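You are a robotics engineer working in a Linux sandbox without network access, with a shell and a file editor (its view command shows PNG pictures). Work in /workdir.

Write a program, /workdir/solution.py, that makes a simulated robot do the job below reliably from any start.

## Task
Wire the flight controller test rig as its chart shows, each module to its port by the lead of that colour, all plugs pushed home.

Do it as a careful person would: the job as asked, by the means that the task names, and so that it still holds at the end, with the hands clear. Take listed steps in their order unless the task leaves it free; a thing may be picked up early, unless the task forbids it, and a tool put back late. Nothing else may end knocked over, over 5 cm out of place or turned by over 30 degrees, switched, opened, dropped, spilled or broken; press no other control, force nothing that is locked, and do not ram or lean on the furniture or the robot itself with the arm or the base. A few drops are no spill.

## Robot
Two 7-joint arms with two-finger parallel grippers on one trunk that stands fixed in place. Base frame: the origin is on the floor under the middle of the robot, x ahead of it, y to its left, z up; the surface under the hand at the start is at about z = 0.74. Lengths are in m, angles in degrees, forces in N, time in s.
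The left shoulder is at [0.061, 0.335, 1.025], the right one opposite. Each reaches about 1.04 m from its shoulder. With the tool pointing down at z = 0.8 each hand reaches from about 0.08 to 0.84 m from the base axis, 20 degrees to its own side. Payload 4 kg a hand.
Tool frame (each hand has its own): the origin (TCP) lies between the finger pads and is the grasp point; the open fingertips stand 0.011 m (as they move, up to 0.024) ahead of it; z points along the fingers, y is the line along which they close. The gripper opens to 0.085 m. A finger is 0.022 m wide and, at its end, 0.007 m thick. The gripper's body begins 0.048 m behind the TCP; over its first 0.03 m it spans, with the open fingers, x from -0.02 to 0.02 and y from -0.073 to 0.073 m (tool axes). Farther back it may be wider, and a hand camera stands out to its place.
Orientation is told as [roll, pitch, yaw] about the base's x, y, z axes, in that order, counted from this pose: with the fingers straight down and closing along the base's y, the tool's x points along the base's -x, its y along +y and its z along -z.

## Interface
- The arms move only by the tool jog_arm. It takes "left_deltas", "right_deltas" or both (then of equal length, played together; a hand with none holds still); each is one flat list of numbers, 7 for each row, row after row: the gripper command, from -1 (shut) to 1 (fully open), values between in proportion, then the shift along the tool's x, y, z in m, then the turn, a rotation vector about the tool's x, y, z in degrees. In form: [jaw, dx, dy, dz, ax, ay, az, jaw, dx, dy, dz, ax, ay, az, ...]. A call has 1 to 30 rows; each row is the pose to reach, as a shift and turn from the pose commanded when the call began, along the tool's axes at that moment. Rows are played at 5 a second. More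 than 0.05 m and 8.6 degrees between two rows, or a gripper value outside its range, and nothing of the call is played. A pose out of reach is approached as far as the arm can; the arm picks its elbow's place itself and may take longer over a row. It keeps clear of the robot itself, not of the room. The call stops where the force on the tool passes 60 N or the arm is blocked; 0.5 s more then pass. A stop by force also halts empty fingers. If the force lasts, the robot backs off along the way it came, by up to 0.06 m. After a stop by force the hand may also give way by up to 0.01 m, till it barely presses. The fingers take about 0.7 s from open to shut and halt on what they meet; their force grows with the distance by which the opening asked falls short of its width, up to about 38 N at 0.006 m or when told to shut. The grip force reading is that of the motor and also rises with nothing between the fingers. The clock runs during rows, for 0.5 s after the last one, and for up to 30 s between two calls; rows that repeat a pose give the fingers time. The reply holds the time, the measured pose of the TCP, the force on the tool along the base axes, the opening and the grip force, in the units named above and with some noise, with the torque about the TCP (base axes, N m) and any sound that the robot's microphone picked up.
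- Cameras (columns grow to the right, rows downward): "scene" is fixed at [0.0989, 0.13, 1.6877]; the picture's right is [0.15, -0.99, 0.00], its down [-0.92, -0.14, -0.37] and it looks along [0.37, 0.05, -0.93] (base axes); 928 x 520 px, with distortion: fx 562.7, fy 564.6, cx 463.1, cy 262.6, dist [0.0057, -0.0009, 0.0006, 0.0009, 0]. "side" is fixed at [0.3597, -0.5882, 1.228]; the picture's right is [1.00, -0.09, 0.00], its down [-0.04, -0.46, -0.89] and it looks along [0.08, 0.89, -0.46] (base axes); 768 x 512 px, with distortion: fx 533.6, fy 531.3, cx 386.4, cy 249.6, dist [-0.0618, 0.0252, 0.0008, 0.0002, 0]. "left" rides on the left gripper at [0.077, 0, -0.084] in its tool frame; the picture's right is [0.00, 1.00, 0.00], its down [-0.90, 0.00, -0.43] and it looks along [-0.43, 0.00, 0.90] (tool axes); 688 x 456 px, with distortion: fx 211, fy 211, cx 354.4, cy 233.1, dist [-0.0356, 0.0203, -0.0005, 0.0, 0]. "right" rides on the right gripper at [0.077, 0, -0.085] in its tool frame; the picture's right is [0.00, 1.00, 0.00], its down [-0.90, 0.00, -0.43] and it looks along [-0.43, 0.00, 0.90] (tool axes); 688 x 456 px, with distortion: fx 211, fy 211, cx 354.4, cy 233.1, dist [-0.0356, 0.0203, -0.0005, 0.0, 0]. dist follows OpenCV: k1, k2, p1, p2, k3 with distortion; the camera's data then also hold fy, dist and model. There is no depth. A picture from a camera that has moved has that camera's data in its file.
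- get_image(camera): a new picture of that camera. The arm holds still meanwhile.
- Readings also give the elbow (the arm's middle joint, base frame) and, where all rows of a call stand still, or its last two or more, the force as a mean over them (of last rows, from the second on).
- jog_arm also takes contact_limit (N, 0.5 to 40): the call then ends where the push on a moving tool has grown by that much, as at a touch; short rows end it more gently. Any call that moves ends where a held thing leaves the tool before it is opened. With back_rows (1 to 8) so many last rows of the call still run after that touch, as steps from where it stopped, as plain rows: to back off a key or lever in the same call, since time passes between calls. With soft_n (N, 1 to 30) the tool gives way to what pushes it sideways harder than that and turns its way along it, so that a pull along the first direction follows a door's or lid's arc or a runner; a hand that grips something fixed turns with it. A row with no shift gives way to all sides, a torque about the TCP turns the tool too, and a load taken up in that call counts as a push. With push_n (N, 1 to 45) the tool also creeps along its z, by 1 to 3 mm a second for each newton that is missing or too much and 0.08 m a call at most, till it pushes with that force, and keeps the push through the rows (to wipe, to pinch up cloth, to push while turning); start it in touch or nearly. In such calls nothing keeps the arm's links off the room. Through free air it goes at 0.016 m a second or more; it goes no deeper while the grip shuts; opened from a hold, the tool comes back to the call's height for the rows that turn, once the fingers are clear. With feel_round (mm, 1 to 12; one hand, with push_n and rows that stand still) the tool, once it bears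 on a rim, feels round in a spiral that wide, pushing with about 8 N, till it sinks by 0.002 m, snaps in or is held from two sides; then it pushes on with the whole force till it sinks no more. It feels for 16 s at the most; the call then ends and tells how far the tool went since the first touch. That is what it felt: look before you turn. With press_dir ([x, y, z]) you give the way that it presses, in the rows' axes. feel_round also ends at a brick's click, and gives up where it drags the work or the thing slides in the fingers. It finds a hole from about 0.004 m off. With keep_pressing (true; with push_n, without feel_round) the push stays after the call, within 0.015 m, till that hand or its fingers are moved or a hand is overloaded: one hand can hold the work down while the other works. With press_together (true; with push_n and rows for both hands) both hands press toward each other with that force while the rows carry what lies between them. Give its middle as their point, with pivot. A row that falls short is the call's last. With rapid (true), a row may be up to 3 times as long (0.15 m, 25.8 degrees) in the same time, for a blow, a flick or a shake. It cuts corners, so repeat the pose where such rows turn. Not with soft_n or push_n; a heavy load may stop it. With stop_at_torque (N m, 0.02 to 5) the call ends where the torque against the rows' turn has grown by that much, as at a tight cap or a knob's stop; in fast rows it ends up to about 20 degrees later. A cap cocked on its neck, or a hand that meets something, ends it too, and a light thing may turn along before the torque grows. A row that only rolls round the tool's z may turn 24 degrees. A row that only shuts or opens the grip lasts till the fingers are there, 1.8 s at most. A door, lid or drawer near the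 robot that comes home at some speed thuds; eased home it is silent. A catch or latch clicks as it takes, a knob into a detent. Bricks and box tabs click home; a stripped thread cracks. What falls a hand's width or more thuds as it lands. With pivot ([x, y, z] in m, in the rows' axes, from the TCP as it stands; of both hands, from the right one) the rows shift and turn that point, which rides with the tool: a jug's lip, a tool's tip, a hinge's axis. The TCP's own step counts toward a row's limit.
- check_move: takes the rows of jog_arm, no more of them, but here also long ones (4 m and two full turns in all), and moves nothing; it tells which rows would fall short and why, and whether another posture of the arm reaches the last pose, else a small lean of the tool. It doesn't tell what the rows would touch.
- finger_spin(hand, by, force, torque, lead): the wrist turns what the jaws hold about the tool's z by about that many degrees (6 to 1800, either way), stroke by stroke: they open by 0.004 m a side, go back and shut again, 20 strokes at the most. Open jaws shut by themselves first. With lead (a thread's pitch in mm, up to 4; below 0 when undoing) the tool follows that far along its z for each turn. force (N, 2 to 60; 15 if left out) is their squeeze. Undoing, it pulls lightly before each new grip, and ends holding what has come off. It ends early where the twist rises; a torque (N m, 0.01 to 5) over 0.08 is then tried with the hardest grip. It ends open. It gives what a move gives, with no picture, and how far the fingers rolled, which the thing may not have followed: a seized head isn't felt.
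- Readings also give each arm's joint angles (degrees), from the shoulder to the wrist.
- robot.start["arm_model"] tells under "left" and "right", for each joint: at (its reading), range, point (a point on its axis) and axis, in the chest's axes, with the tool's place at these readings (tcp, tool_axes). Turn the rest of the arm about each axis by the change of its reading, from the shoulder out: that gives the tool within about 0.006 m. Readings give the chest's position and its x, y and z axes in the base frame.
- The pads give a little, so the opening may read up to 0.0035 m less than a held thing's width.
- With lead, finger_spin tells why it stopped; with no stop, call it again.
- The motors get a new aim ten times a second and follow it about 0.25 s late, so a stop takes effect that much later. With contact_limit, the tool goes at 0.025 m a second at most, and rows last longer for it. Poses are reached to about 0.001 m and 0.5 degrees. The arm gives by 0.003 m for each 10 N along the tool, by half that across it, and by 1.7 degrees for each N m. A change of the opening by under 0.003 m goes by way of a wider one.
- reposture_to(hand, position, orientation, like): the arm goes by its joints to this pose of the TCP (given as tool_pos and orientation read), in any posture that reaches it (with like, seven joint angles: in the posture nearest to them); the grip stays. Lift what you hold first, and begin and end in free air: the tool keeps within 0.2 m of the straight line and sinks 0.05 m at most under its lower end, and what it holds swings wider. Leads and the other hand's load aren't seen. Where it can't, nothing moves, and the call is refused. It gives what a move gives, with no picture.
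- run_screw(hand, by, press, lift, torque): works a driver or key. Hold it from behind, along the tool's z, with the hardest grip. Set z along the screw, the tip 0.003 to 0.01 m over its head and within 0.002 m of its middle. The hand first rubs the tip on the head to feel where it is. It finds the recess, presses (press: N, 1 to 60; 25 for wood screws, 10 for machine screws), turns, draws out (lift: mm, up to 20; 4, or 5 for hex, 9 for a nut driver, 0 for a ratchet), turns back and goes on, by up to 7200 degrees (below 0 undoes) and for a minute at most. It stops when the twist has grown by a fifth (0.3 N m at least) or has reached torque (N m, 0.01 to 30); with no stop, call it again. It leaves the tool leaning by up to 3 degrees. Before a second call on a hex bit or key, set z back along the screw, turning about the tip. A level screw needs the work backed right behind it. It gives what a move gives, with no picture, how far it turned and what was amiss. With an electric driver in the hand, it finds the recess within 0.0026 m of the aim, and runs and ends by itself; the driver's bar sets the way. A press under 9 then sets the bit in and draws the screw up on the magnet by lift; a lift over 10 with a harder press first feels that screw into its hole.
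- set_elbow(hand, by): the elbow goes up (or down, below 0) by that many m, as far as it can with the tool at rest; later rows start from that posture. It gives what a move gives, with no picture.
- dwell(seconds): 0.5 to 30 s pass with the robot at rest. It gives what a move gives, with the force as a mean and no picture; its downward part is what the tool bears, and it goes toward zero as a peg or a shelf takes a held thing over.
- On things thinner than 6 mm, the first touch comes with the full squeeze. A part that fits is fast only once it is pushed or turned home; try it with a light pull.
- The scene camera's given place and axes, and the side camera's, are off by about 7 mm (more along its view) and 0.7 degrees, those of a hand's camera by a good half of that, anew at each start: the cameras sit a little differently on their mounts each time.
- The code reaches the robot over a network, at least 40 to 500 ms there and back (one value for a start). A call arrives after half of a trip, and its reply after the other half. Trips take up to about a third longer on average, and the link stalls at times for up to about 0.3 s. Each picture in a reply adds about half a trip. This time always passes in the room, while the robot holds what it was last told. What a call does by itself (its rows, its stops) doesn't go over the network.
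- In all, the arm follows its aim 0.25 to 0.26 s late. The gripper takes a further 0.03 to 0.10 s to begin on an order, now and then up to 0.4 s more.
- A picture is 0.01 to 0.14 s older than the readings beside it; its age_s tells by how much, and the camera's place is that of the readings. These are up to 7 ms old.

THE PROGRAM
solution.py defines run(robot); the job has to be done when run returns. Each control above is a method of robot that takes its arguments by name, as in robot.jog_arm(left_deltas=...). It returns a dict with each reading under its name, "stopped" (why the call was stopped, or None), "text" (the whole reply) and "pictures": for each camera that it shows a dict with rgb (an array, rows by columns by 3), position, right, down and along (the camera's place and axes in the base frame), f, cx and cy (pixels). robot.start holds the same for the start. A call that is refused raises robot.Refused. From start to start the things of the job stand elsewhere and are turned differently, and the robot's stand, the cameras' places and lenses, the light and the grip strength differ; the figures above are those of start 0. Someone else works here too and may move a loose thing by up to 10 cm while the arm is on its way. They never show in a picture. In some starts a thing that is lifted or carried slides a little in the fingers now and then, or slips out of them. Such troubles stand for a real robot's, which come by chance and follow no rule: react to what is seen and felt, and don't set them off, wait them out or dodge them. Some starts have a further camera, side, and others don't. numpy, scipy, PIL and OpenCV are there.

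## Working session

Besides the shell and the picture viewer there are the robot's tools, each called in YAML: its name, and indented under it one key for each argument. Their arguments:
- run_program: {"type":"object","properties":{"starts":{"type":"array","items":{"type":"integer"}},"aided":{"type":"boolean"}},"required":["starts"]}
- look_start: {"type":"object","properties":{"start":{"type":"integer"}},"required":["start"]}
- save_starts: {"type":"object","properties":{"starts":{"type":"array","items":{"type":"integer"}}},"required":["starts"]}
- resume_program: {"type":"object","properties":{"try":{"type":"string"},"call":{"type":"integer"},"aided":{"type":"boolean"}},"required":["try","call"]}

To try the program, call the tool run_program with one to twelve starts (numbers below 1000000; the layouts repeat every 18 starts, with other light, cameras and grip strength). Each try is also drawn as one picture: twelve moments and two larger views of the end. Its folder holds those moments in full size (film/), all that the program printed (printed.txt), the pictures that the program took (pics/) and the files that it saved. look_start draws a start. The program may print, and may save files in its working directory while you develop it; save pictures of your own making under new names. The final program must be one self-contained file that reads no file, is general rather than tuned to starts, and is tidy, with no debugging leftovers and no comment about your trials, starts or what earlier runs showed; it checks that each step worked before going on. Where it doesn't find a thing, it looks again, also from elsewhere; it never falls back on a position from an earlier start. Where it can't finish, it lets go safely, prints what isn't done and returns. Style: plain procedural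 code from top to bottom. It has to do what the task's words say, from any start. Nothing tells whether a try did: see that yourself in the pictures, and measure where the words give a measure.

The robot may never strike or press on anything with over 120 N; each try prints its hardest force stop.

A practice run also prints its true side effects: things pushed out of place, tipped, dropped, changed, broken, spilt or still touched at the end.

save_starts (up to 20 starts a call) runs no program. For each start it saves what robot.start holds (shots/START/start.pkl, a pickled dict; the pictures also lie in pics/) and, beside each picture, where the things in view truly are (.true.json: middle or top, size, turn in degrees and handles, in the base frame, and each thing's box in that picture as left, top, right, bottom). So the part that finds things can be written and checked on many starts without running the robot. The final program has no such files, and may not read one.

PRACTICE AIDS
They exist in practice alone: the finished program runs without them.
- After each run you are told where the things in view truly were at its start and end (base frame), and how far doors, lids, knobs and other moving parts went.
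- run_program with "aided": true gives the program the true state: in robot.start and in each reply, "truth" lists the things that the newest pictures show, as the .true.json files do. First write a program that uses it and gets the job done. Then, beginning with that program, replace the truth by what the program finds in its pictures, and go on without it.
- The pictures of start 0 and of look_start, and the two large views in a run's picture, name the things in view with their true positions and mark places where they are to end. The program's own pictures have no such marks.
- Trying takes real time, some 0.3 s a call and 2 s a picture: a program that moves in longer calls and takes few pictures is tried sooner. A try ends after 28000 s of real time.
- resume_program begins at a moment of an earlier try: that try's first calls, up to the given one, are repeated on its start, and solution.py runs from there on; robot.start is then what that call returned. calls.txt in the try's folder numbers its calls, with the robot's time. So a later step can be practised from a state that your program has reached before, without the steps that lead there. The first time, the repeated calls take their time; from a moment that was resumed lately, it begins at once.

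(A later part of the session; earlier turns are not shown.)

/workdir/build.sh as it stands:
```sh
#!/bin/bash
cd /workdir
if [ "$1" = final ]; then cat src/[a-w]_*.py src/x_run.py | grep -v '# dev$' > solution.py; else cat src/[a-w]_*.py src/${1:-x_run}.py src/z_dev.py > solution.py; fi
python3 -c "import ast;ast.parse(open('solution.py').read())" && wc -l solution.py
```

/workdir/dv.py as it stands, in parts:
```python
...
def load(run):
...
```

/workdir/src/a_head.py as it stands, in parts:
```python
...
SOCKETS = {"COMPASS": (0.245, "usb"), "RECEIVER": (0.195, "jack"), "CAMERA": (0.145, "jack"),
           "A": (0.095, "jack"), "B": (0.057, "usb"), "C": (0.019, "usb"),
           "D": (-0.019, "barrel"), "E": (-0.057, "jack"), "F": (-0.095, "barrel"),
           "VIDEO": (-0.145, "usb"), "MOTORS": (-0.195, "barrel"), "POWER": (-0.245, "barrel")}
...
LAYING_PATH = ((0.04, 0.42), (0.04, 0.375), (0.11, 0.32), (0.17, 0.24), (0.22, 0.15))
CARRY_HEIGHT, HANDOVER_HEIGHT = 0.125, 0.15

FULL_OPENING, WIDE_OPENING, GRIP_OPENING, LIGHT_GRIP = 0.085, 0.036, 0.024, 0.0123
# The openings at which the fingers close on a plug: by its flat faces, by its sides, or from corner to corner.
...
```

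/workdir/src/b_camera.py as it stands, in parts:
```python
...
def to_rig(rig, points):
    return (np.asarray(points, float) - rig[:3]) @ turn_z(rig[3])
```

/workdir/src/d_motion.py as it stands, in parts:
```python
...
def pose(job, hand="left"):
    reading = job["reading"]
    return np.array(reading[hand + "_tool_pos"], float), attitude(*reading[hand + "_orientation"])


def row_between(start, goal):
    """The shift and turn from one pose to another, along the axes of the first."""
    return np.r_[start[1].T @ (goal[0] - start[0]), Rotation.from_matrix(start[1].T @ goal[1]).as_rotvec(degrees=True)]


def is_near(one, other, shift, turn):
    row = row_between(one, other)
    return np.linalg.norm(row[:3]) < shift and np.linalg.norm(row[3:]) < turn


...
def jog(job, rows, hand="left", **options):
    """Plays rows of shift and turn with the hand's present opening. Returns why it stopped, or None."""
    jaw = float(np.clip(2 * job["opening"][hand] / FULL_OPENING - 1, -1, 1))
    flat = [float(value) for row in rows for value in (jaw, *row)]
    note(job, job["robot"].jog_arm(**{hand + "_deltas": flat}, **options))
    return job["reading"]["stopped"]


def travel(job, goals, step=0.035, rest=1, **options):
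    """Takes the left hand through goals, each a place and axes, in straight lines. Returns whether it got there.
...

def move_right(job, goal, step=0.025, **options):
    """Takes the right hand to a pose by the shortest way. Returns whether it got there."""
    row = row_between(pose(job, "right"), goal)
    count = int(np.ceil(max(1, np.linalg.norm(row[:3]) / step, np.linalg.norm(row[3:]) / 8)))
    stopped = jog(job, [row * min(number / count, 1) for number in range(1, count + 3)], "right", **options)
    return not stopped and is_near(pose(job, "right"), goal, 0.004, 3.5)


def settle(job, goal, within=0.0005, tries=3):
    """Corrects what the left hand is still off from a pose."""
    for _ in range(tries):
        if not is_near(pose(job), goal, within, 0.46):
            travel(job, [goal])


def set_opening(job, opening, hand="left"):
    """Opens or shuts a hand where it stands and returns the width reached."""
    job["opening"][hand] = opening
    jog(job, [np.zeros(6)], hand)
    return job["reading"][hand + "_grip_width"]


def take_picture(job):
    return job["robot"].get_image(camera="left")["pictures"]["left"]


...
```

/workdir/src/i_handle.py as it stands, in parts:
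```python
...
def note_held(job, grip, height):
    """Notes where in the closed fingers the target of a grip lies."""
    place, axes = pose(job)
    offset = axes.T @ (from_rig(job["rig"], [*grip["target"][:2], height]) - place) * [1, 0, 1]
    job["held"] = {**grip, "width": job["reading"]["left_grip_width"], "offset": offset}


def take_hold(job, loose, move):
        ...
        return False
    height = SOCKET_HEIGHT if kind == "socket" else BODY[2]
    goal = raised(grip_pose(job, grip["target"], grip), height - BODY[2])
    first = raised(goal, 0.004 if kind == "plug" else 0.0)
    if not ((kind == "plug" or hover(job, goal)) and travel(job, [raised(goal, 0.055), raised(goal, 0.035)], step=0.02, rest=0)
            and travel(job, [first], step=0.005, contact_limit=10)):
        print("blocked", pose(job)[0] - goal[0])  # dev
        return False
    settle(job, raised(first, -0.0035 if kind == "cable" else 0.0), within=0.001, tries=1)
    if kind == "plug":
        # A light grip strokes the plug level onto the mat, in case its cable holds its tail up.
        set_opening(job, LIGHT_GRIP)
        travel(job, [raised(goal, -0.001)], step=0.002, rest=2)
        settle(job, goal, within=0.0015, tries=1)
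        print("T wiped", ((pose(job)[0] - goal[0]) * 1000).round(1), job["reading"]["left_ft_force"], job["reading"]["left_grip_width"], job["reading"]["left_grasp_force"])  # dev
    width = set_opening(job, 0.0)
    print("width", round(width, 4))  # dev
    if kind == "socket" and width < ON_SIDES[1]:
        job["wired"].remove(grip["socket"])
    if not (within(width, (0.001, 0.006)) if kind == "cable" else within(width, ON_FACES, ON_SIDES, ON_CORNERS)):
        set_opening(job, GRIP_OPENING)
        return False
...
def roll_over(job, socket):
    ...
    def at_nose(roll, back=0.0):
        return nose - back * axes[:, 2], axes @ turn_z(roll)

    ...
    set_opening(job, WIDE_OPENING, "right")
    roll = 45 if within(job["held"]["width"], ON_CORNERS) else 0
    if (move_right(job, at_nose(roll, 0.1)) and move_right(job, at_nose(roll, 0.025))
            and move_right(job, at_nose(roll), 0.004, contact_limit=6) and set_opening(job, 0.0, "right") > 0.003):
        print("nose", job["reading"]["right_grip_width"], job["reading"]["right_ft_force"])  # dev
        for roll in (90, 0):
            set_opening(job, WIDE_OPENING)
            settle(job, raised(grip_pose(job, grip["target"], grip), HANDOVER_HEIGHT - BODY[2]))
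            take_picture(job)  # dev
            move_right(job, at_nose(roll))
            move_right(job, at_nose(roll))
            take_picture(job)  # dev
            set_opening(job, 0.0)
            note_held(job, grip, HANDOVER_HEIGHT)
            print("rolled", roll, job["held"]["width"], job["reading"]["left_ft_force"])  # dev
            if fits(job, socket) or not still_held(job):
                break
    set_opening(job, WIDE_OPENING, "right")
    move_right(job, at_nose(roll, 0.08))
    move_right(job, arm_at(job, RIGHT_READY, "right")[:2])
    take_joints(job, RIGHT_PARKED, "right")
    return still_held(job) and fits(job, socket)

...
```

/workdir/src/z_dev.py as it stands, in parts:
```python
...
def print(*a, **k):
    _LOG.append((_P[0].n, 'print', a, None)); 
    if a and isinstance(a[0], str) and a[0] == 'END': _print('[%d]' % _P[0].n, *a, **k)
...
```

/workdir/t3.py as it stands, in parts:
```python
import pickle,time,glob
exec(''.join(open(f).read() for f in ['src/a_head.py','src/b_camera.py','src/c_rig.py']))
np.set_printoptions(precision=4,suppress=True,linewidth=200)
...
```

```bash
cd /workdir; mkdir -p old/v019; cp src/*.py old/v019/; ./build.sh; cat > t44.py <<'EOF'
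import sys
from dv import *
run=sys.argv[1]; a,b=int(sys.argv[2]),int(sys.argv[3])
L,pics,rig,mount=load(run)
for n,name,kw,e in L:
    if not a<=n<=b: continue
    if name=='print':
        if kw[0]!='state': print(n,'   P',*[str(k)[:150] for k in kw])
    elif 'refused' in e: print(n,name,'REFUSED',e['refused'][:200])
    elif 'left_tool_pos' in e:
        h='right' if ('right_deltas' in kw or kw.get('hand')=='right') else 'left'
        rows=len(kw.get(h+'_deltas',[]))//7
        print(n,name[:4],h[0],rows,{k:v for k,v in kw.items() if not k.endswith('deltas') and k not in('hand','position','orientation','like')},(to_rig(rig,e[h+'_tool_pos'])*1000).round(1),np.round(e[h+'_orientation'],1),'w',e[h+'_grip_width'],'F',e[h+'_ft_force'],e['stopped'],[l for l in e['text'].splitlines() if l.startswith('heard')])
    else: print(n,name)
EOF
python3 t44.py 020_start16 20 75
```

```text
1297 solution.py
20 jog_ l 1 {} [-66.4 164.2  67.4] [ 0.1 -5.3 25.1] w 0.0235 F [-0.4, -0.3, 0.5] None []
21 jog_ l 13 {} [-132.2    1.4  246. ] [0.  0.1 0.6] w 0.0235 F [0.5, 0.0, 0.2] None []
22 repo l 0 {} [-132.2    1.5  245.8] [0.  0.  0.6] w 0.0235 F [-0.7, 0.2, -0.3] None []
23 get_image
24 jog_ l 8 {} [-78.1  57.6 127.1] [ 0.2 -6.7 -7.4] w 0.0235 F [0.9, -0.2, -0.1] None []
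25 jog_ l 4 {} [-79.5  60.4  84.5] [-0.2 -7.2 -7.9] w 0.0235 F [-0.2, 0.2, -0.5] None []
26 get_image
26    P hover [-0.0717  0.0587 -7.7373  0.0137] {'kind': 'plug', 'target': array([-0.0717,  0.0587, -7.7373,  0.0137]), 'turn': 0, 'along': -0.0035, 'tilt': 7, 'lean': 0, 'cost': 3.03}
27 jog_ l 3 {} [-78.3  60.2  63.9] [-0.2 -7.2 -7.9] w 0.0235 F [-1.1, 0.0, 0.3] None []
28 jog_ l 8 {'contact_limit': 10} [-77.6  58.6  32.2] [ 0.2 -6.6 -7.9] w 0.0235 F [-0.6, 0.0, -0.5] None []
29 jog_ l 2 {} [-77.5  58.8  33.1] [-0.2 -7.2 -7.4] w 0.0235 F [-0.2, 0.4, -0.5] None []
30 jog_ l 1 {} [-77.6  59.8  33.2] [-0.2 -7.2 -7.4] w 0.0141 F [0.0, -0.5, -1.0] None []
31 jog_ l 5 {} [-77.1  59.7  32.4] [ 0.2 -7.2 -7.9] w 0.0141 F [-0.9, -0.2, 5.9] None []
32 jog_ l 2 {} [-77.2  59.4  30.2] [ 0.3 -7.3 -7.8] w 0.0141 F [0.4, 0.9, 6.5] None []
32    P T wiped [ 0.9 -0.1  0.9] [0.4, 0.9, 6.5] 0.0141 6.7
33 jog_ l 1 {} [-77.2  59.4  30. ] [ 0.1 -7.2 -7.7] w 0.0141 F [1.2, 2.1, 6.4] None []
33    P width 0.0141
34 jog_ l 16 {} [-120.1   54.9  170.6] [ -0.5  -7.1 -89.8] w 0.0141 F [-0.1, 0.3, 0.4] None []
35 repo l 0 {} [-120.2   54.8  170.2] [ -0.6  -7.2 -89.6] w 0.0141 F [-0.3, 0.1, -0.9] None []
36 repo r 0 {} [-223.  -451.9  233.7] [ -89.7    0.6 -178.8] w 0.0852 F [-0.1, 0.0, 0.1] None []
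37 jog_ l 2 {} [-119.5   55.9  174. ] [  0.   -6.8 -90.2] w 0.0141 F [0.5, 0.2, 0.0] None []
38 jog_ l 2 {} [-120.4   55.8  172.6] [  0.   -7.3 -90.2] w 0.0141 F [-0.1, -1.0, -0.1] None []
39 jog_ l 2 {} [-119.2   55.7  173.6] [  0.   -6.8 -89.7] w 0.0141 F [0.1, 0.0, 0.0] None []
40 jog_ r 1 {} [-223.2 -452.   234.6] [ -90.2    0.6 -178.7] w 0.0361 F [0.5, 0.3, -0.1] None []
41 jog_ r 18 {} [-119.1  -82.3  145. ] [-89.8   0.  179.8] w 0.0361 F [0.1, 0.0, 0.5] None []
42 jog_ r 1 {} [-119.2  -82.4  145.2] [-89.8   0.  179.8] w 0.0361 F [-0.7, -0.7, -0.2] None []
43 jog_ r 3 {} [-120.3  -63.   150.8] [-89.8   0.1 179.8] w 0.0361 F [-0.1, -0.1, 0.2] None []
44 jog_ r 19 {} [-220.4 -456.6  234.9] [ -90.2    0.  -178.9] w 0.0361 F [0.7, 0.0, -0.1] None []
45 repo r 0 {} [-175.  -752.7  350.2] [   0.    0. -135.] w 0.0361 F [-0.2, 0.1, 0.4] None []
45    P T spoil False
46 jog_ l 3 {} [-120.3   54.6  173.6] [  0.   -6.8 -90.2] w 0.0141 F [0.1, 1.0, 0.2] None []
47 repo r 0 {} [-222.9 -451.8  233.7] [ -90.1    0.6 -178.8] w 0.0361 F [0.2, 0.1, -0.1] None []
48 jog_ l 2 {} [-121.5   54.8  173.7] [  0.   -7.3 -89.7] w 0.0141 F [0.0, 0.5, 0.1] None []
49 jog_ l 2 {} [-119.1   55.6  173.6] [  0.   -6.8 -90.2] w 0.0141 F [-0.1, 0.7, -0.8] None []
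50 jog_ l 2 {} [-120.1   55.7  173.8] [  0.   -6.8 -90.2] w 0.0141 F [-0.2, -0.1, 0.0] None []
51 jog_ r 1 {} [-223.  -451.8  233.6] [ -90.1    0.6 -178.8] w 0.0361 F [-0.2, -0.3, 0.4] None []
52 jog_ r 18 {} [-118.3  -84.4  151.2] [-89.8  -0.3 179.9] w 0.0361 F [-0.2, 0.4, -0.1] None []
53 jog_ r 6 {} [-120.4   -8.8  150.2] [ -90.2    0.2 -180. ] w 0.0361 F [-0.8, -0.7, -1.0] None []
54 jog_ r 9 {'contact_limit': 6} [-120.5   16.3  148. ] [ -89.8    0.1 -179.9] w 0.0361 F [-0.1, 0.2, -0.7] None []
55 jog_ r 1 {} [-120.2   16.4  150.2] [ -90.     0.2 -179.9] w 0.0133 F [-0.5, -0.7, 2.0] None []
55    P nose 0.0133 [-0.5, -0.7, 2.0]
56 jog_ l 1 {} [-119.9   55.7  173.7] [  0.   -7.1 -90.2] w 0.0359 F [-0.4, 0.4, -0.4] None []
57 jog_ l 2 {} [-121.1   59.6  173.4] [  0.   -7.1 -89.7] w 0.0359 F [-0.9, 0.0, -0.3] None []
58 jog_ l 2 {} [-119.5   59.4  172.6] [  0.   -7.1 -90.2] w 0.0359 F [0.5, 0.4, 0.2] None []
59 jog_ l 2 {} [-119.5   59.8  173.1] [  0.1  -6.8 -89.8] w 0.0359 F [0.1, -0.1, -0.9] None []
60 get_image
61 jog_ r 14 {} [-120.5   16.8  151.3] [157.6 -89.8 -67.7] w 0.0133 F [1.3, 0.3, -0.6] None []
62 jog_ r 3 {} [-120.4   15.7  149.3] [167.7 -89.8 -77.7] w 0.0133 F [1.1, 0.1, -0.2] None []
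63 get_image
64 jog_ l 1 {} [-119.8   59.8  173.2] [  0.   -6.8 -89.8] w 0.0133 F [-1.1, 0.0, 1.1] None []
64    P rolled 90 0.0133 [-1.1, 0.0, 1.1]
65 jog_ l 1 {} [-119.8   59.8  173.2] [  0.   -6.8 -89.8] w 0.0359 F [-0.9, -0.2, -1.0] None []
66 get_image
67 jog_ r 14 {} [-119.5   15.9  150.3] [ -90.     0.1 -179.8] w 0.0133 F [-0.7, 0.2, -0.3] None []
68 jog_ r 3 {} [-119.5   16.8  149. ] [ -90.     0.1 -179.8] w 0.0133 F [0.8, 0.8, -0.7] None []
69 get_image
70 jog_ l 1 {} [-119.6   59.8  173.2] [  0.   -6.8 -89.8] w 0.014 F [0.4, 0.2, -0.1] None []
70    P rolled 0 0.014 [0.4, 0.2, -0.1]
71 jog_ r 1 {} [-119.8   16.8  149.1] [-90.    0.1 179.8] w 0.0363 F [-0.2, -0.1, -0.5] None []
72 jog_ r 6 {} [-121.2  -63.7  151.1] [ -90.    -0.4 -179.8] w 0.0363 F [-0.5, -0.1, -0.3] None []
73 jog_ r 19 {} [-224.1 -452.2  234.3] [ -89.7    0.7 -179.2] w 0.0363 F [-1.0, -0.2, 1.0] None []
74 repo r 0 {} [-175.2 -752.2  350.2] [   0.1    0.1 -135.2] w 0.0363 F [-0.1, -0.2, -0.9] None []
75 jog_ l 14 {} [-70.7 245.5 126.2] [-0.2 -7.   0.1] w 0.014 F [0.3, -0.6, 1.4] None []
```

```bash
cd /workdir; cat > t45.py <<'EOF'
import sys
from dv import *
for run in sys.argv[1:]:
    L,pics,rig,mount=load(run)
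    print(run)
    last=None;prev=None
    for n,name,kw,e in L:
        if name=='print':
            if kw[0] in('push','rolled','nose','width','T spoil'):
                extra=''
                if kw[0]=='push':
                    extra=f"tcp {(to_rig(rig,last['left_tool_pos'])*1000-[0,SOCKETS[kw[1]][0]*1000,0]).round(1)} before {(to_rig(rig,prev['left_tool_pos'])*1000-[0,SOCKETS[kw[1]][0]*1000,0]).round(1)} F {last['left_ft_force']} M {last['left_moment']}"
                if kw[0] in('rolled','nose'):
                    extra=f"L {(to_rig(rig,last['left_tool_pos'])*1000).round(1)} R {(to_rig(rig,last['right_tool_pos'])*1000).round(1)}"
                print(n,*[str(k)[:60] for k in kw],extra)
        elif 'left_tool_pos' in e: prev,last=last,e
EOF
python3 t45.py 020_start11 020_start16
```

```text
020_start11
32 width 0.0142 
43 nose 0.0129 [-0.3, 0.5, -0.6] L [-120.2   59.4  173.7] R [-120.1   19.4  149.8]
52 rolled 90 0.0128 [1.4, -0.3, 0.0] L [-119.3   59.7  172.2] R [-119.5   19.2  150.4]
56 T spoil True 
63 nose 0.0139 [0.0, 0.0, -0.3] L [-120.    59.1  172.3] R [-120.3   20.8  150.2]
72 rolled 90 0.0142 [-0.3, 1.4, -0.4] L [-120.    60.4  172.2] R [-120.    19.5  150.2]
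84 push COMPASS 0.0142 0.0025 ['heard: snap'] tcp [-26.6   0.4  58.1] before [-36.9  -0.3  58.7] F [-1.8, -0.7, -0.3] M [-0.02, 0.08, -0.03]
97 width 0.014 
106 nose 0.0131 [0.0, 0.5, 1.5] L [-120.    24.9  173.1] R [-120.8  -16.7  150. ]
115 rolled 90 0.0135 [0.9, 1.3, 0.6] L [-120.    28.9  171.9] R [-120.   -14.6  149. ]
124 rolled 0 0.014 [-0.6, -0.7, 0.3] L [-119.5   29.   173.2] R [-120.6  -15.1  150.4]
136 push C 0.014 -0.0014 ['heard: snap'] tcp [-22.3   0.2  58.6] before [-36.5  -0.9  58.7] F [-1.4, -0.4, -0.5] M [0.04, -0.02, 0.0]
149 width 0.0142 
160 nose 0.0132 [-0.2, -0.8, 0.3] L [-120.7 -139.1  175.1] R [-121.3 -181.   150.4]
169 rolled 90 0.0132 [-0.2, 0.8, -0.4] L [-119.7 -134.3  172.8] R [-119.9 -179.   150.2]
173 T spoil True 
180 nose 0.014 [0.1, 0.6, -0.3] L [-119.5 -134.3  173.4] R [-121.4 -175.9  150.1]
189 rolled 90 0.0141 [-0.1, 0.6, -0.4] L [-120.2 -135.4  172.9] R [-120.3 -174.9  150.3]
198 push VIDEO 0.0141 0.0033 [] tcp [-26.9  -0.8  57.8] before [-36.1   0.   59.1] F [-2.4, 0.0, 0.5] M [0.03, 0.1, -0.02]
203 push VIDEO 0.0141 -0.0031 ['heard: snap'] tcp [-18.9  -0.3  60.8] before [-34.6   0.5  58.6] F [-2.1, 0.2, 0.0] M [0.0, -0.04, -0.04]
217 width 0.0139 
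228 nose 0.0133 [0.4, -0.1, -0.6] L [-119.7   54.9  173.5] R [-118.8   16.5  149.9]
237 rolled 90 0.013 [0.9, -0.4, 0.2] L [-120.4   59.9  172.2] R [-120.5   15.9  150.6]
246 rolled 0 0.014 [-1.5, 1.0, 0.0] L [-120.    61.1  172.4] R [-119.1   16.5  150.2]
258 push B 0.014 0.0017 ['heard: snap'] tcp [-26.5   0.3  58.3] before [-37.1   0.3  58.4] F [-1.2, 0.0, 0.4] M [0.01, 0.03, 0.01]
020_start16
33 width 0.0141 
45 T spoil False 
55 nose 0.0133 [-0.5, -0.7, 2.0] L [-120.    55.7  172.5] R [-120.2   16.4  150.2]
64 rolled 90 0.0133 [-1.1, 0.0, 1.1] L [-119.8   59.8  173.2] R [-119.9   15.7  149.5]
70 rolled 0 0.014 [0.4, 0.2, -0.1] L [-119.6   59.8  173.2] R [-119.8   16.8  149. ]
79 push COMPASS 0.014 0.0 ['heard: snap'] tcp [-23.9   0.5  61. ] before [-36.1  -0.4  59.3] F [-2.1, 0.4, 3.0] M [0.04, 0.0, 0.0]
93 width 0.0141 
102 nose 0.013 [-0.8, -0.2, 2.5] L [-120.2   24.6  172.4] R [-119.9  -15.8  150.1]
111 rolled 90 0.0129 [-0.1, 0.3, 0.9] L [-120.1   29.4  172.5] R [-120.   -15.8  149.8]
120 rolled 0 0.014 [-2.0, -0.4, 0.3] L [-119.9   28.8  173.1] R [-119.5  -15.3  149.5]
132 push C 0.014 0.007 [] tcp [-30.7  -0.5  57.3] before [-35.3   0.   58.2] F [-1.6, -0.3, -0.5] M [0.03, 0.08, 0.02]
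136 push C 0.014 0.0009 ['heard: snap'] tcp [-23.6   0.   61.1] before [-35.7   0.3  59.1] F [-0.2, 0.2, 0.8] M [-0.03, 0.08, -0.01]
150 width 0.0141 
161 nose 0.0125 [-0.2, 0.2, 1.1] L [-119.4 -135.7  173.3] R [-120.4 -174.3  151.1]
170 rolled 90 0.0133 [-0.1, 0.1, -0.2] L [-120.4 -135.5  173. ] R [-120.3 -176.5  150.3]
174 T spoil True 
181 nose 0.0138 [1.1, -0.8, 0.3] L [-120.1 -135.4  175.2] R [-119.9 -175.6  151. ]
190 rolled 90 0.0142 [1.5, 1.1, -0.5] L [-119.9 -135.1  172.8] R [-119.9 -175.5  150.3]
202 push VIDEO 0.0142 0.0029 ['heard: snap'] tcp [-26.8  -0.1  59.3] before [-35.7  -0.6  58.3] F [-1.9, -0.4, 0.9] M [0.0, 0.03, -0.02]
216 width 0.0139 
226 nose 0.0128 [-0.1, -0.4, 0.5] L [-119.8   55.6  172.7] R [-118.2   15.1  151.5]
235 rolled 90 0.0127 [-0.4, -0.2, 0.1] L [-119.7   59.9  172.9] R [-119.9   16.4  150.5]
241 rolled 0 0.0139 [-2.9, -0.5, 1.0] L [-120.6   59.7  172.7] R [-119.4   15.9  149.4]
253 push B 0.0139 0.0058 [] tcp [-29.3   0.3  58.2] before [-36.2  -0.7  59.4] F [-1.8, 1.2, -0.4] M [-0.01, 0.1, 0.01]
258 push B 0.0139 -0.0006 ['heard: snap'] tcp [-21.8  -0.2  61.2] before [-35.8   0.6  59.2] F [0.0, 0.8, -0.5] M [0.06, -0.05, -0.02]
```

```bash
cd /workdir; cat > t46.py <<'EOF'
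import sys
from dv import *
run=sys.argv[1]; a,b=int(sys.argv[2]),int(sys.argv[3]); col=sys.argv[4]
L,pics,rig,mount=load(run)
for n,name,kw,e in L:
    if not a<=n<=b or name=='print': continue
    t=e.get('truth')
    if t:
        if n==a: print(t if len(str(t))<1500 else str(t)[:1500])
        items=t if isinstance(t,list) else t.get('things',t)
        out=[]
        for it in items:
            if col in str(it.get('name')):
                m=it.get('middle') or it.get('top')
                out.append((it['name'],(to_rig(rig,m)*1000).round(1),it.get('turn')))
        print(n,name[:5],(to_rig(rig,e['left_tool_pos'])*1000).round(1) if 'left_tool_pos' in e else '',out)
EOF
python3 t46.py 020_start16 93 137 green
```

```text
[{'name': 'green lead', 'centre': [0.472, 0.432, 0.751], 'corners': [[0.413, 0.428, 0.746], [0.513, 0.316, 0.746], [0.563, 0.5, 0.776], [0.421, 0.465, 0.746]], 'top_z': 0.776}, {'name': 'green plug', 'centre': [0.583, 0.5, 0.776], 'size': [0.014, 0.013, 0.044], 'yaw': -90.0, 'tilt': 90, 'foot_top_z': [0.769, 0.783]}, {'name': 'green plug', 'centre': [0.525, 0.3, 0.746], 'size': [0.014, 0.013, 0.044], 'yaw': -144.0, 'tilt': 90, 'foot_top_z': [0.74, 0.753]}, {'name': 'yellow lead', 'centre': [0.367, 0.11, 0.742], 'corners': [[0.301, 0.124, 0.742], [0.302, 0.092, 0.742], [0.451, 0.092, 0.746], [0.45, 0.134, 0.746]], 'top_z': 0.746}, {'name': 'yellow plug', 'centre': [0.473, 0.134, 0.746], 'size': [0.014, 0.013, 0.051], 'yaw': -88.0, 'tilt': 90, 'foot_top_z': [0.74, 0.753]}, {'name': 'yellow plug', 'centre': [0.474, 0.092, 0.746], 'size': [0.014, 0.013, 0.051], 'yaw': -88.0, 'tilt': 90, 'foot_top_z': [0.74, 0.753]}, {'name': 'white lead', 'centre': [0.455, 0.552, 0.742], 'corners': [[0.385, 0.547, 0.742], [0.532, 0.515, 0.746], [0.541, 0.556, 0.746],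 [0.39, 0.58, 0.742]], 'top_z': 0.746}, {'name': 'white plug', 'centre': [0.564, 0.551, 0.746], 'size': [0.014, 0.013, 0.051], 'yaw': -102.0, 'tilt': 90, 'foot_top_z': [0.74, 0.753]}, {'name': 'white plug', 'centre': [0.555, 0.51, 0.746], 'size': [0.014, 0.013, 0.051], 'yaw': -102.0, 'tilt': 90, 'foot_top_z': [0.74, 0.753]}, {'name': 'blue lead', 'centre': [0.368, 0.006, 0.742], 'corners': [[0.297, -0.003, 0.742], [0.449, -0.021, 0.74
93 jog_a [-75.8  49.5  29.9] [('green lead', array([nan, nan, nan]), None), ('green plug', array([nan, nan, nan]), None), ('green plug', array([nan, nan, nan]), None)]
94 jog_a [-120.    24.2  170. ] [('green lead', array([nan, nan, nan]), None), ('green plug', array([nan, nan, nan]), None), ('green plug', array([nan, nan, nan]), None)]
95 repos [-120.2   24.4  170.1] [('green lead', array([nan, nan, nan]), None), ('green plug', array([nan, nan, nan]), None), ('green plug', array([nan, nan, nan]), None)]
96 repos [-120.2   24.4  170.1] [('green lead', array([nan, nan, nan]), None), ('green plug', array([nan, nan, nan]), None), ('green plug', array([nan, nan, nan]), None)]
97 jog_a [-120.3   24.8  173.2] [('green lead', array([nan, nan, nan]), None), ('green plug', array([nan, nan, nan]), None), ('green plug', array([nan, nan, nan]), None)]
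98 jog_a [-120.2   24.8  173.2] [('green lead', array([nan, nan, nan]), None), ('green plug', array([nan, nan, nan]), None), ('green plug', array([nan, nan, nan]), None)]
99 jog_a [-120.2   24.8  173.2] [('green lead', array([nan, nan, nan]), None), ('green plug', array([nan, nan, nan]), None), ('green plug', array([nan, nan, nan]), None)]
100 jog_a [-120.2   24.9  173.2] [('green lead', array([nan, nan, nan]), None), ('green plug', array([nan, nan, nan]), None), ('green plug', array([nan, nan, nan]), None)]
101 jog_a [-120.2   24.8  173.2] [('green lead', array([nan, nan, nan]), None), ('green plug', array([nan, nan, nan]), None), ('green plug', array([nan, nan, nan]), None)]
102 jog_a [-120.2   24.6  172.4] [('green lead', array([nan, nan, nan]), None), ('green plug', array([nan, nan, nan]), None), ('green plug', array([nan, nan, nan]), None)]
103 jog_a [-120.2   24.7  173.4] [('green lead', array([nan, nan, nan]), None), ('green plug', array([nan, nan, nan]), None), ('green plug', array([nan, nan, nan]), None)]
104 jog_a [-119.1   28.2  172.3] [('green lead', array([nan, nan, nan]), None), ('green plug', array([nan, nan, nan]), None), ('green plug', array([nan, nan, nan]), None)]
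105 jog_a [-120.    29.7  173.5] [('green lead', array([nan, nan, nan]), None), ('green plug', array([nan, nan, nan]), None), ('green plug', array([nan, nan, nan]), None)]
106 jog_a [-120.2   29.4  172.4] [('green lead', array([nan, nan, nan]), None), ('green plug', array([nan, nan, nan]), None), ('green plug', array([nan, nan, nan]), None)]
107 get_i  [('green lead', array([nan, nan, nan]), None), ('green plug', array([nan, nan, nan]), None), ('green plug', array([nan, nan, nan]), None)]
108 jog_a [-120.2   29.4  172.5] [('green lead', array([nan, nan, nan]), None), ('green plug', array([nan, nan, nan]), None), ('green plug', array([nan, nan, nan]), None)]
109 jog_a [-120.3   29.4  172.5] [('green lead', array([nan, nan, nan]), None), ('green plug', array([nan, nan, nan]), None), ('green plug', array([nan, nan, nan]), None)]
110 get_i  [('green lead', array([nan, nan, nan]), None), ('green plug', array([nan, nan, nan]), None), ('green plug', array([nan, nan, nan]), None)]
111 jog_a [-120.1   29.4  172.5] [('green lead', array([nan, nan, nan]), None), ('green plug', array([nan, nan, nan]), None), ('green plug', array([nan, nan, nan]), None)]
112 jog_a [-119.8   28.5  172.3] [('green lead', array([nan, nan, nan]), None), ('green plug', array([nan, nan, nan]), None), ('green plug', array([nan, nan, nan]), None)]
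113 jog_a [-121.    29.6  173.4] [('green lead', array([nan, nan, nan]), None), ('green plug', array([nan, nan, nan]), None), ('green plug', array([nan, nan, nan]), None)]
114 jog_a [-120.5   28.3  173. ] [('green lead', array([nan, nan, nan]), None), ('green plug', array([nan, nan, nan]), None), ('green plug', array([nan, nan, nan]), None)]
115 jog_a [-119.7   28.9  173. ] [('green lead', array([nan, nan, nan]), None), ('green plug', array([nan, nan, nan]), None), ('green plug', array([nan, nan, nan]), None)]
116 get_i  [('green lead', array([nan, nan, nan]), None), ('green plug', array([nan, nan, nan]), None), ('green plug', array([nan, nan, nan]), None)]
117 jog_a [-119.7   28.9  173. ] [('green lead', array([nan, nan, nan]), None), ('green plug', array([nan, nan, nan]), None), ('green plug', array([nan, nan, nan]), None)]
118 jog_a [-119.7   28.9  173. ] [('green lead', array([nan, nan, nan]), None), ('green plug', array([nan, nan, nan]), None), ('green plug', array([nan, nan, nan]), None)]
119 get_i  [('green lead', array([nan, nan, nan]), None), ('green plug', array([nan, nan, nan]), None), ('green plug', array([nan, nan, nan]), None)]
120 jog_a [-119.9   28.8  173.1] [('green lead', array([nan, nan, nan]), None), ('green plug', array([nan, nan, nan]), None), ('green plug', array([nan, nan, nan]), None)]
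121 jog_a [-119.7   28.9  172.9] [('green lead', array([nan, nan, nan]), None), ('green plug', array([nan, nan, nan]), None), ('green plug', array([nan, nan, nan]), None)]
122 jog_a [-119.6   28.7  173. ] [('green lead', array([nan, nan, nan]), None), ('green plug', array([nan, nan, nan]), None), ('green plug', array([nan, nan, nan]), None)]
123 jog_a [-119.7   28.8  173. ] [('green lead', array([nan, nan, nan]), None), ('green plug', array([nan, nan, nan]), None), ('green plug', array([nan, nan, nan]), None)]
124 repos [-119.7   28.8  173. ] [('green lead', array([nan, nan, nan]), None), ('green plug', array([nan, nan, nan]), None), ('green plug', array([nan, nan, nan]), None)]
125 jog_a [-69.2  19.  124.2] [('green lead', array([nan, nan, nan]), None), ('green plug', array([nan, nan, nan]), None), ('green plug', array([nan, nan, nan]), None)]
126 repos [-69.   19.1 124.4] [('green lead', array([nan, nan, nan]), None), ('green plug', array([nan, nan, nan]), None), ('green plug', array([nan, nan, nan]), None)]
127 jog_a [-69.6  22.   68.4] [('green lead', array([nan, nan, nan]), None), ('green plug', array([nan, nan, nan]), None), ('green plug', array([nan, nan, nan]), None)]
128 jog_a [-36.5  16.8  59.3] [('green lead', array([nan, nan, nan]), None), ('green plug', array([nan, nan, nan]), None), ('green plug', array([nan, nan, nan]), None)]
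129 jog_a [-36.4  19.   59.4] [('green lead', array([nan, nan, nan]), None), ('green plug', array([nan, nan, nan]), None), ('green plug', array([nan, nan, nan]), None)]
130 jog_a [-36.4  18.9  59.4] [('green lead', array([nan, nan, nan]), None), ('green plug', array([nan, nan, nan]), None), ('green plug', array([nan, nan, nan]), None)]
131 jog_a [-35.3  19.   58.2] [('green lead', array([nan, nan, nan]), None), ('green plug', array([nan, nan, nan]), None), ('green plug', array([nan, nan, nan]), None)]
132 jog_a [-30.7  18.5  57.3] [('green lead', array([nan, nan, nan]), None), ('green plug', array([nan, nan, nan]), None), ('green plug', array([nan, nan, nan]), None)]
133 jog_a [-35.7  19.3  60. ] [('green lead', array([nan, nan, nan]), None), ('green plug', array([nan, nan, nan]), None), ('green plug', array([nan, nan, nan]), None)]
134 jog_a [-35.9  18.4  59.9] [('green lead', array([nan, nan, nan]), None), ('green plug', array([nan, nan, nan]), None), ('green plug', array([nan, nan, nan]), None)]
135 jog_a [-35.7  19.3  59.1] [('green lead', array([nan, nan, nan]), None), ('green plug', array([nan, nan, nan]), None), ('green plug', array([nan, nan, nan]), None)]
136 jog_a [-23.6  19.   61.1] [('green lead', array([nan, nan, nan]), None), ('green plug', array([nan, nan, nan]), None), ('green plug', array([nan, nan, nan]), None)]
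137 jog_a [-23.6  19.   61.1] [('green lead', array([nan, nan, nan]), None), ('green plug', array([nan, nan, nan]), None), ('green plug', array([nan, nan, nan]), None)]
```

```bash
cd /workdir; cat > t46.py <<'EOF'
import sys
from dv import *
run=sys.argv[1]; a,b=int(sys.argv[2]),int(sys.argv[3]); col=sys.argv[4]
L,pics,rig,mount=load(run)
for n,name,kw,e in L:
    if not a<=n<=b or name=='print': continue
    t=e.get('truth')
    if t and 'left_tool_pos' in e:
        tcp=np.array(e['left_tool_pos'])
        its=[it for it in t if it['name']==col+' plug']
        if not its: continue
        it=min(its,key=lambda it:np.linalg.norm(it['centre']-tcp))
        print(n,name[:5],'r' if 'right_deltas' in kw else 'l',(to_rig(rig,tcp)*1000).round(1),'plug',(to_rig(rig,it['centre'])*1000).round(1),'rel',((to_rig(rig,it['centre'])-to_rig(rig,tcp))*1000).round(1),it['yaw'],it['tilt'],it['foot_top_z'],e['left_grip_width'],e['right_grip_width'])
EOF
python3 t46.py 020_start16 93 137 green
```

```text
93 jog_a l [-75.8  49.5  29.9] plug [-72.7  45.2   7.2] rel [  3.1  -4.3 -22.7] -144.0 90 [0.74, 0.753] 0.0141 0.0363
94 jog_a l [-120.    24.2  170. ] plug [-119.7   18.2  147.2] rel [  0.3  -6.  -22.8] -179.0 90 [0.88, 0.893] 0.0141 0.0363
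95 repos l [-120.2   24.4  170.1] plug [-119.7   18.2  148.2] rel [  0.5  -6.2 -21.9] -179.0 90 [0.88, 0.893] 0.0141 0.0363
96 repos l [-120.2   24.4  170.1] plug [-119.7   18.2  148.2] rel [  0.5  -6.2 -21.9] -179.0 90 [0.88, 0.893] 0.0141 0.0363
97 jog_a l [-120.3   24.8  173.2] plug [-120.7   18.2  151.2] rel [ -0.4  -6.6 -22. ] -180.0 90 [0.883, 0.896] 0.0141 0.0363
98 jog_a r [-120.2   24.8  173.2] plug [-119.7   19.2  151.2] rel [  0.5  -5.6 -22. ] -180.0 90 [0.883, 0.896] 0.0141 0.0363
99 jog_a r [-120.2   24.8  173.2] plug [-119.7   19.2  151.2] rel [  0.5  -5.6 -22. ] -180.0 90 [0.883, 0.896] 0.0141 0.0363
100 jog_a r [-120.2   24.9  173.2] plug [-119.7   19.2  151.2] rel [  0.5  -5.7 -22. ] -180.0 90 [0.883, 0.896] 0.0141 0.0363
101 jog_a r [-120.2   24.8  173.2] plug [-119.7   19.2  151.2] rel [  0.5  -5.6 -22. ] -180.0 90 [0.883, 0.896] 0.0141 0.0363
102 jog_a r [-120.2   24.6  172.4] plug [-119.7   19.2  150.2] rel [  0.5  -5.4 -22.2] -180.0 90 [0.882, 0.895] 0.0141 0.013
103 jog_a l [-120.2   24.7  173.4] plug [-119.7   18.2  148.2] rel [  0.5  -6.5 -25.2] -180.0 90 [0.88, 0.894] 0.0363 0.013
104 jog_a l [-119.1   28.2  172.3] plug [-119.7   18.2  148.2] rel [ -0.6 -10.  -24.1] -180.0 90 [0.88, 0.894] 0.0363 0.013
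105 jog_a l [-120.    29.7  173.5] plug [-119.7   18.2  148.2] rel [  0.3 -11.5 -25.3] -180.0 90 [0.88, 0.894] 0.0363 0.013
106 jog_a l [-120.2   29.4  172.4] plug [-119.7   18.2  148.2] rel [  0.5 -11.2 -24.2] -180.0 90 [0.88, 0.894] 0.0363 0.013
108 jog_a r [-120.2   29.4  172.5] plug [-120.7   20.2  150.2] rel [ -0.5  -9.2 -22.3] 162.0 90 [0.882, 0.896] 0.0363 0.0131
109 jog_a r [-120.3   29.4  172.5] plug [-119.7   19.2  150.2] rel [  0.6 -10.2 -22.3] 142.0 90 [0.882, 0.896] 0.0363 0.0131
111 jog_a l [-120.1   29.4  172.5] plug [-119.7   19.2  150.2] rel [  0.4 -10.2 -22.3] 135.0 90 [0.882, 0.896] 0.0129 0.0131
112 jog_a l [-119.8   28.5  172.3] plug [-119.7   19.2  150.2] rel [  0.1  -9.3 -22.1] 124.0 90 [0.882, 0.896] 0.0359 0.0131
113 jog_a l [-121.    29.6  173.4] plug [-119.7   19.2  150.2] rel [  1.3 -10.4 -23.2] 123.0 90 [0.882, 0.896] 0.0359 0.0131
114 jog_a l [-120.5   28.3  173. ] plug [-119.7   19.2  150.2] rel [  0.8  -9.1 -22.8] 119.0 90 [0.882, 0.896] 0.0359 0.0131
115 jog_a l [-119.7   28.9  173. ] plug [-119.7   19.2  150.2] rel [ -0.   -9.7 -22.8] 116.0 90 [0.882, 0.896] 0.0359 0.0131
117 jog_a r [-119.7   28.9  173. ] plug [-121.7   20.2  151.2] rel [ -2.   -8.7 -21.8] 180.0 90 [0.884, 0.897] 0.0359 0.0127
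118 jog_a r [-119.7   28.9  173. ] plug [-120.7   19.2  149.2] rel [ -1.   -9.7 -23.8] 180.0 90 [0.881, 0.895] 0.0359 0.0127
120 jog_a l [-119.9   28.8  173.1] plug [-119.7   19.2  149.2] rel [  0.2  -9.6 -23.9] 180.0 91 [0.881, 0.895] 0.014 0.0127
121 jog_a r [-119.7   28.9  172.9] plug [-119.7   19.2  149.2] rel [ -0.   -9.7 -23.7] 180.0 90 [0.881, 0.895] 0.014 0.0358
122 jog_a r [-119.6   28.7  173. ] plug [-119.7   19.2  149.2] rel [ -0.1  -9.5 -23.8] 180.0 90 [0.881, 0.895] 0.014 0.0358
123 jog_a r [-119.7   28.8  173. ] plug [-119.7   19.2  149.2] rel [ -0.   -9.6 -23.8] 180.0 90 [0.881, 0.895] 0.014 0.0358
124 repos l [-119.7   28.8  173. ] plug [-119.7   19.2  149.2] rel [ -0.   -9.6 -23.8] 180.0 90 [0.881, 0.895] 0.014 0.0358
125 jog_a l [-69.2  19.  124.2] plug [-59.7  19.2 100.2] rel [  9.5   0.2 -24. ] -91.0 90 [0.832, 0.846] 0.014 0.0358
126 repos l [-69.   19.1 124.4] plug [-59.7  19.2 100.2] rel [  9.3   0.1 -24.2] -91.0 90 [0.833, 0.846] 0.014 0.0358
127 jog_a l [-69.6  22.   68.4] plug [-59.7  22.2  44.2] rel [  9.9   0.2 -24.2] -90.0 91 [0.777, 0.79] 0.014 0.0358
128 jog_a l [-36.5  16.8  59.3] plug [-26.7  17.2  35.2] rel [  9.8   0.4 -24.1] -91.0 90 [0.768, 0.781] 0.014 0.0358
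129 jog_a l [-36.4  19.   59.4] plug [-26.7  19.2  35.2] rel [  9.7   0.2 -24.2] -90.0 91 [0.768, 0.781] 0.014 0.0358
130 jog_a l [-36.4  18.9  59.4] plug [-26.7  19.2  35.2] rel [  9.7   0.3 -24.2] -90.0 91 [0.768, 0.781] 0.014 0.0358
131 jog_a l [-35.3  19.   58.2] plug [-25.7  19.2  34.2] rel [  9.6   0.2 -24. ] -90.0 91 [0.766, 0.78] 0.014 0.0358
132 jog_a l [-30.7  18.5  57.3] plug [-21.7  19.2  33.2] rel [  9.    0.7 -24.1] -90.0 90 [0.766, 0.779] 0.014 0.0358
133 jog_a l [-35.7  19.3  60. ] plug [-25.7  19.2  36.2] rel [ 10.   -0.1 -23.8] -90.0 93 [0.768, 0.783] 0.014 0.0358
134 jog_a l [-35.9  18.4  59.9] plug [-25.7  18.2  36.2] rel [ 10.2  -0.2 -23.7] -90.0 93 [0.768, 0.783] 0.014 0.0358
135 jog_a l [-35.7  19.3  59.1] plug [-25.7  19.2  35.2] rel [ 10.   -0.1 -23.9] -90.0 92 [0.767, 0.781] 0.014 0.0358
136 jog_a l [-23.6  19.   61.1] plug [-14.7  19.2  37.2] rel [  8.9   0.2 -23.9] -90.0 91 [0.769, 0.783] 0.014 0.0358
137 jog_a l [-23.6  19.   61.1] plug [-14.7  19.2  37.2] rel [  8.9   0.2 -23.9] -90.0 90 [0.769, 0.783] 0.0238 0.0358
```

```bash
cd /workdir; cat > t47.py <<'EOF'
import sys,glob,pickle
from dv import *
for d in sorted(glob.glob('runs/01[78]_*')+glob.glob('runs/020*')):
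    L=pickle.load(open(d+'/log.pkl','rb'))
    rig=[kw[1] for n,name,kw,e in L if name=='print' and isinstance(kw[0],str) and kw[0]=='rig'][-1]
    zs=[];last=None;ns=0;tot=0
    for n,name,kw,e in L:
        if name=='print':
            if isinstance(kw[0],str) and kw[0]=='push':
                tot+=1
                if any('snap' in h for h in kw[4]): zs.append((SOCKETS[kw[1]][1][0],round((last['left_tool_pos'][2]-rig[2])*1000,1)))
                else: ns+=1
        elif 'left_tool_pos' in e: last=e
    print(d[5:],round(rig[2],4),'nosnap',ns,'of',tot,'usb z',[z for k,z in zs if k=='u'],'mean others',np.mean([z for k,z in zs if k!='u'] or [0]).round(1))
EOF
python3 t47.py
```

```text
017_start37 0.7396 nosnap 1 of 13 usb z [np.float64(59.3), np.float64(61.0), np.float64(61.9), np.float64(60.8)] mean others 59.8
017_start38 0.7391 nosnap 0 of 12 usb z [np.float64(61.5), np.float64(60.8), np.float64(60.3), np.float64(62.2)] mean others 60.0
017_start39 0.7404 nosnap 1 of 13 usb z [np.float64(60.3), np.float64(63.6), np.float64(60.7), np.float64(60.6)] mean others 60.2
017_start41 0.7398 nosnap 0 of 14 usb z [np.float64(58.7), np.float64(58.4), np.float64(59.3), np.float64(58.8)] mean others 58.1
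017_start44 0.7405 nosnap 0 of 12 usb z [np.float64(60.3), np.float64(59.3), np.float64(60.7), np.float64(59.1)] mean others 59.6
017_start46 0.7396 nosnap 1 of 13 usb z [np.float64(59.1), np.float64(59.1), np.float64(59.7), np.float64(56.0)] mean others 58.4
017_start48 0.7394 nosnap 0 of 12 usb z [np.float64(59.5), np.float64(59.9), np.float64(59.3), np.float64(58.6)] mean others 59.4
017_start49 0.7388 nosnap 0 of 12 usb z [np.float64(59.9), np.float64(60.7), np.float64(62.5), np.float64(59.0)] mean others 59.7
017_start50 0.7402 nosnap 2 of 14 usb z [np.float64(59.6), np.float64(60.1), np.float64(60.4), np.float64(60.1)] mean others 60.4
017_start51 0.7398 nosnap 0 of 12 usb z [np.float64(61.5), np.float64(61.3), np.float64(61.7), np.float64(61.5)] mean others 60.8
017_start52 0.74 nosnap 0 of 12 usb z [np.float64(59.5), np.float64(61.3), np.float64(60.5), np.float64(60.3)] mean others 59.3
017_start53 0.7396 nosnap 0 of 13 usb z [np.float64(60.3), np.float64(60.5), np.float64(61.7), np.float64(59.0)] mean others 59.7
018_start54 0.7398 nosnap 0 of 12 usb z [np.float64(59.1), np.float64(59.9), np.float64(58.3), np.float64(59.6)] mean others 59.4
018_start56 0.7409 nosnap 0 of 16 usb z [np.float64(60.2), np.float64(59.7), np.float64(59.1), np.float64(59.4), np.float64(59.4), np.float64(59.4), np.float64(58.7), np.float64(59.2)] mean others 59.0
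018_start57 0.7402 nosnap 0 of 12 usb z [np.float64(59.7), np.float64(59.1), np.float64(58.8), np.float64(60.0)] mean others 59.2
018_start58 0.7412 nosnap 0 of 12 usb z [np.float64(58.8), np.float64(57.9), np.float64(58.7), np.float64(60.4)] mean others 59.3
018_start59 0.7414 nosnap 1 of 14 usb z [np.float64(60.4), np.float64(60.2), np.float64(60.0), np.float64(61.2)] mean others 59.5
018_start60 0.7385 nosnap 0 of 12 usb z [np.float64(59.8), np.float64(59.6), np.float64(59.2), np.float64(60.5)] mean others 58.9
018_start61 0.7411 nosnap 2 of 14 usb z [np.float64(61.0), np.float64(60.2), np.float64(59.1), np.float64(59.8)] mean others 59.3
018_start63 0.7393 nosnap 0 of 12 usb z [np.float64(58.6), np.float64(58.8), np.float64(60.6), np.float64(60.6)] mean others 58.6
018_start64 0.7399 nosnap 0 of 12 usb z [np.float64(59.3), np.float64(59.8), np.float64(58.8), np.float64(59.9)] mean others 59.0
018_start65 0.7393 nosnap 0 of 12 usb z [np.float64(59.4), np.float64(61.9), np.float64(61.4), np.float64(59.4)] mean others 59.3
018_start68 0.7395 nosnap 0 of 12 usb z [np.float64(58.6), np.float64(58.9), np.float64(60.1), np.float64(59.8)] mean others 59.5
018_start70 0.74 nosnap 0 of 14 usb z [np.float64(58.5), np.float64(59.1), np.float64(59.1), np.float64(59.7)] mean others 59.3
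020_start11 0.7404 nosnap 1 of 5 usb z [np.float64(58.1), np.float64(58.6), np.float64(60.8), np.float64(58.3)] mean others 0.0
020_start16 0.7388 nosnap 2 of 6 usb z [np.float64(61.0), np.float64(61.1), np.float64(59.3), np.float64(61.2)] mean others 0.0
```

```bash
cd /workdir; cat > t48.py <<'EOF'
import sys,glob,pickle,collections
from dv import *
H=collections.Counter();P=collections.Counter()
for d in sorted(glob.glob('runs/01[4-9]_*')):
    try: L=pickle.load(open(d+'/log.pkl','rb'))
    except Exception: continue
    for n,name,kw,e in L:
        if name=='print' and isinstance(kw[0],str):
            if kw[0]=='width': H[round(kw[1]*1000,1)]+=1
            if kw[0]=='push' and SOCKETS[kw[1]][1]=='usb': P[(round(kw[2]*1000,1),any('snap' in h for h in kw[4]))]+=1
print(sorted(H.items())); print(sorted(P.items()))
EOF
python3 t48.py
```

```text
[(0.0, 2), (0.1, 2), (1.0, 1), (1.6, 1), (1.9, 1), (2.2, 2), (2.3, 1), (2.4, 1), (2.8, 3), (12.3, 1), (12.4, 1), (12.5, 1), (12.6, 2), (12.7, 12), (12.8, 10), (12.9, 12), (13.0, 10), (13.1, 13), (13.2, 10), (13.3, 10), (13.4, 3), (13.5, 3), (13.6, 3), (13.7, 25), (13.8, 88), (13.9, 154), (14.0, 186), (14.1, 117), (14.2, 61), (14.3, 38), (14.4, 13), (14.5, 1), (14.6, 2), (14.7, 2), (14.9, 1), (15.2, 1), (18.2, 3), (18.3, 2), (18.5, 1), (18.7, 1), (18.8, 3), (18.9, 4), (19.1, 1)]
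[((13.7, True), 7), ((13.8, False), 1), ((13.8, True), 22), ((13.9, False), 4), ((13.9, True), 46), ((14.0, False), 8), ((14.0, True), 42), ((14.1, True), 23), ((14.2, True), 16), ((14.3, False), 1), ((14.3, True), 11), ((14.4, False), 1), ((14.4, True), 3), ((14.7, False), 1), ((14.7, True), 1)]
```

```bash
cd /workdir; python3 - <<'EOF'
import re
p='src/d_motion.py'; s=open(p).read()
old=s[s.index('def move_right'):s.index('def set_opening')]
new='''def move_right(job, goal, step=0.025, **options):
    """Takes the right hand to a pose by the shortest way, and corrects what it is still off. Returns whether it got there."""
    for _ in range(3):
        row = row_between(pose(job, "right"), goal)
        count = int(np.ceil(max(1, np.linalg.norm(row[:3]) / step, np.linalg.norm(row[3:]) / 8)))
        if jog(job, [row * min(number / count, 1) for number in range(1, count + 3)], "right", **options):
            return False
        if is_near(pose(job, "right"), goal, 0.001, 1.0):
            break
    return is_near(pose(job, "right"), goal, 0.004, 3.5)


def settle(job, goal, tolerance=0.0005, tries=3):
    """Corrects what the left hand is still off from a pose."""
    for _ in range(tries):
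        if not is_near(pose(job), goal, tolerance, 0.46):
            travel(job, [goal])


'''
s=s.replace(old,new); open(p,'w').write(s)
p='src/i_handle.py'; s=open(p).read()
s=s.replace('within=0.001,','tolerance=0.001,').replace('within=0.0015,','tolerance=0.0015,')
s=s.replace('''            take_picture(job)  # dev
            move_right(job, at_nose(roll))
            move_right(job, at_nose(roll))
            take_picture(job)  # dev
            set_opening(job, 0.0)
            note_held(job, grip, HANDOVER_HEIGHT)
''','''            move_right(job, at_nose(roll))
            take_picture(job)  # dev
            set_opening(job, 0.0)
            note_held(job, grip, pose(job, "right")[0][2] - job["rig"][2] - NOSE_SAG)
''')
open(p,'w').write(s)
p='src/a_head.py'; s=open(p).read()
s=s.replace('''CARRY_HEIGHT, HANDOVER_HEIGHT = 0.125, 0.15
''','''CARRY_HEIGHT, HANDOVER_HEIGHT = 0.125, 0.15
NOSE_SAG = 0.001  # how far a plug that is held by its nose hangs under the fingers' middle
''')
open(p,'w').write(s)
EOF
grep -n "within=" src/*.py; ./build.sh; python3 -m pyflakes solution.py 2>/dev/null | head; for s in 74 77 82 86 88 75 89 72 76 80 81 83; do echo -n "$s:$((s%18)) "; done
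```

```text
1300 solution.py
74:2 77:5 82:10 86:14 88:16 75:3 89:17 72:0 76:4 80:8 81:9 83:11 
```

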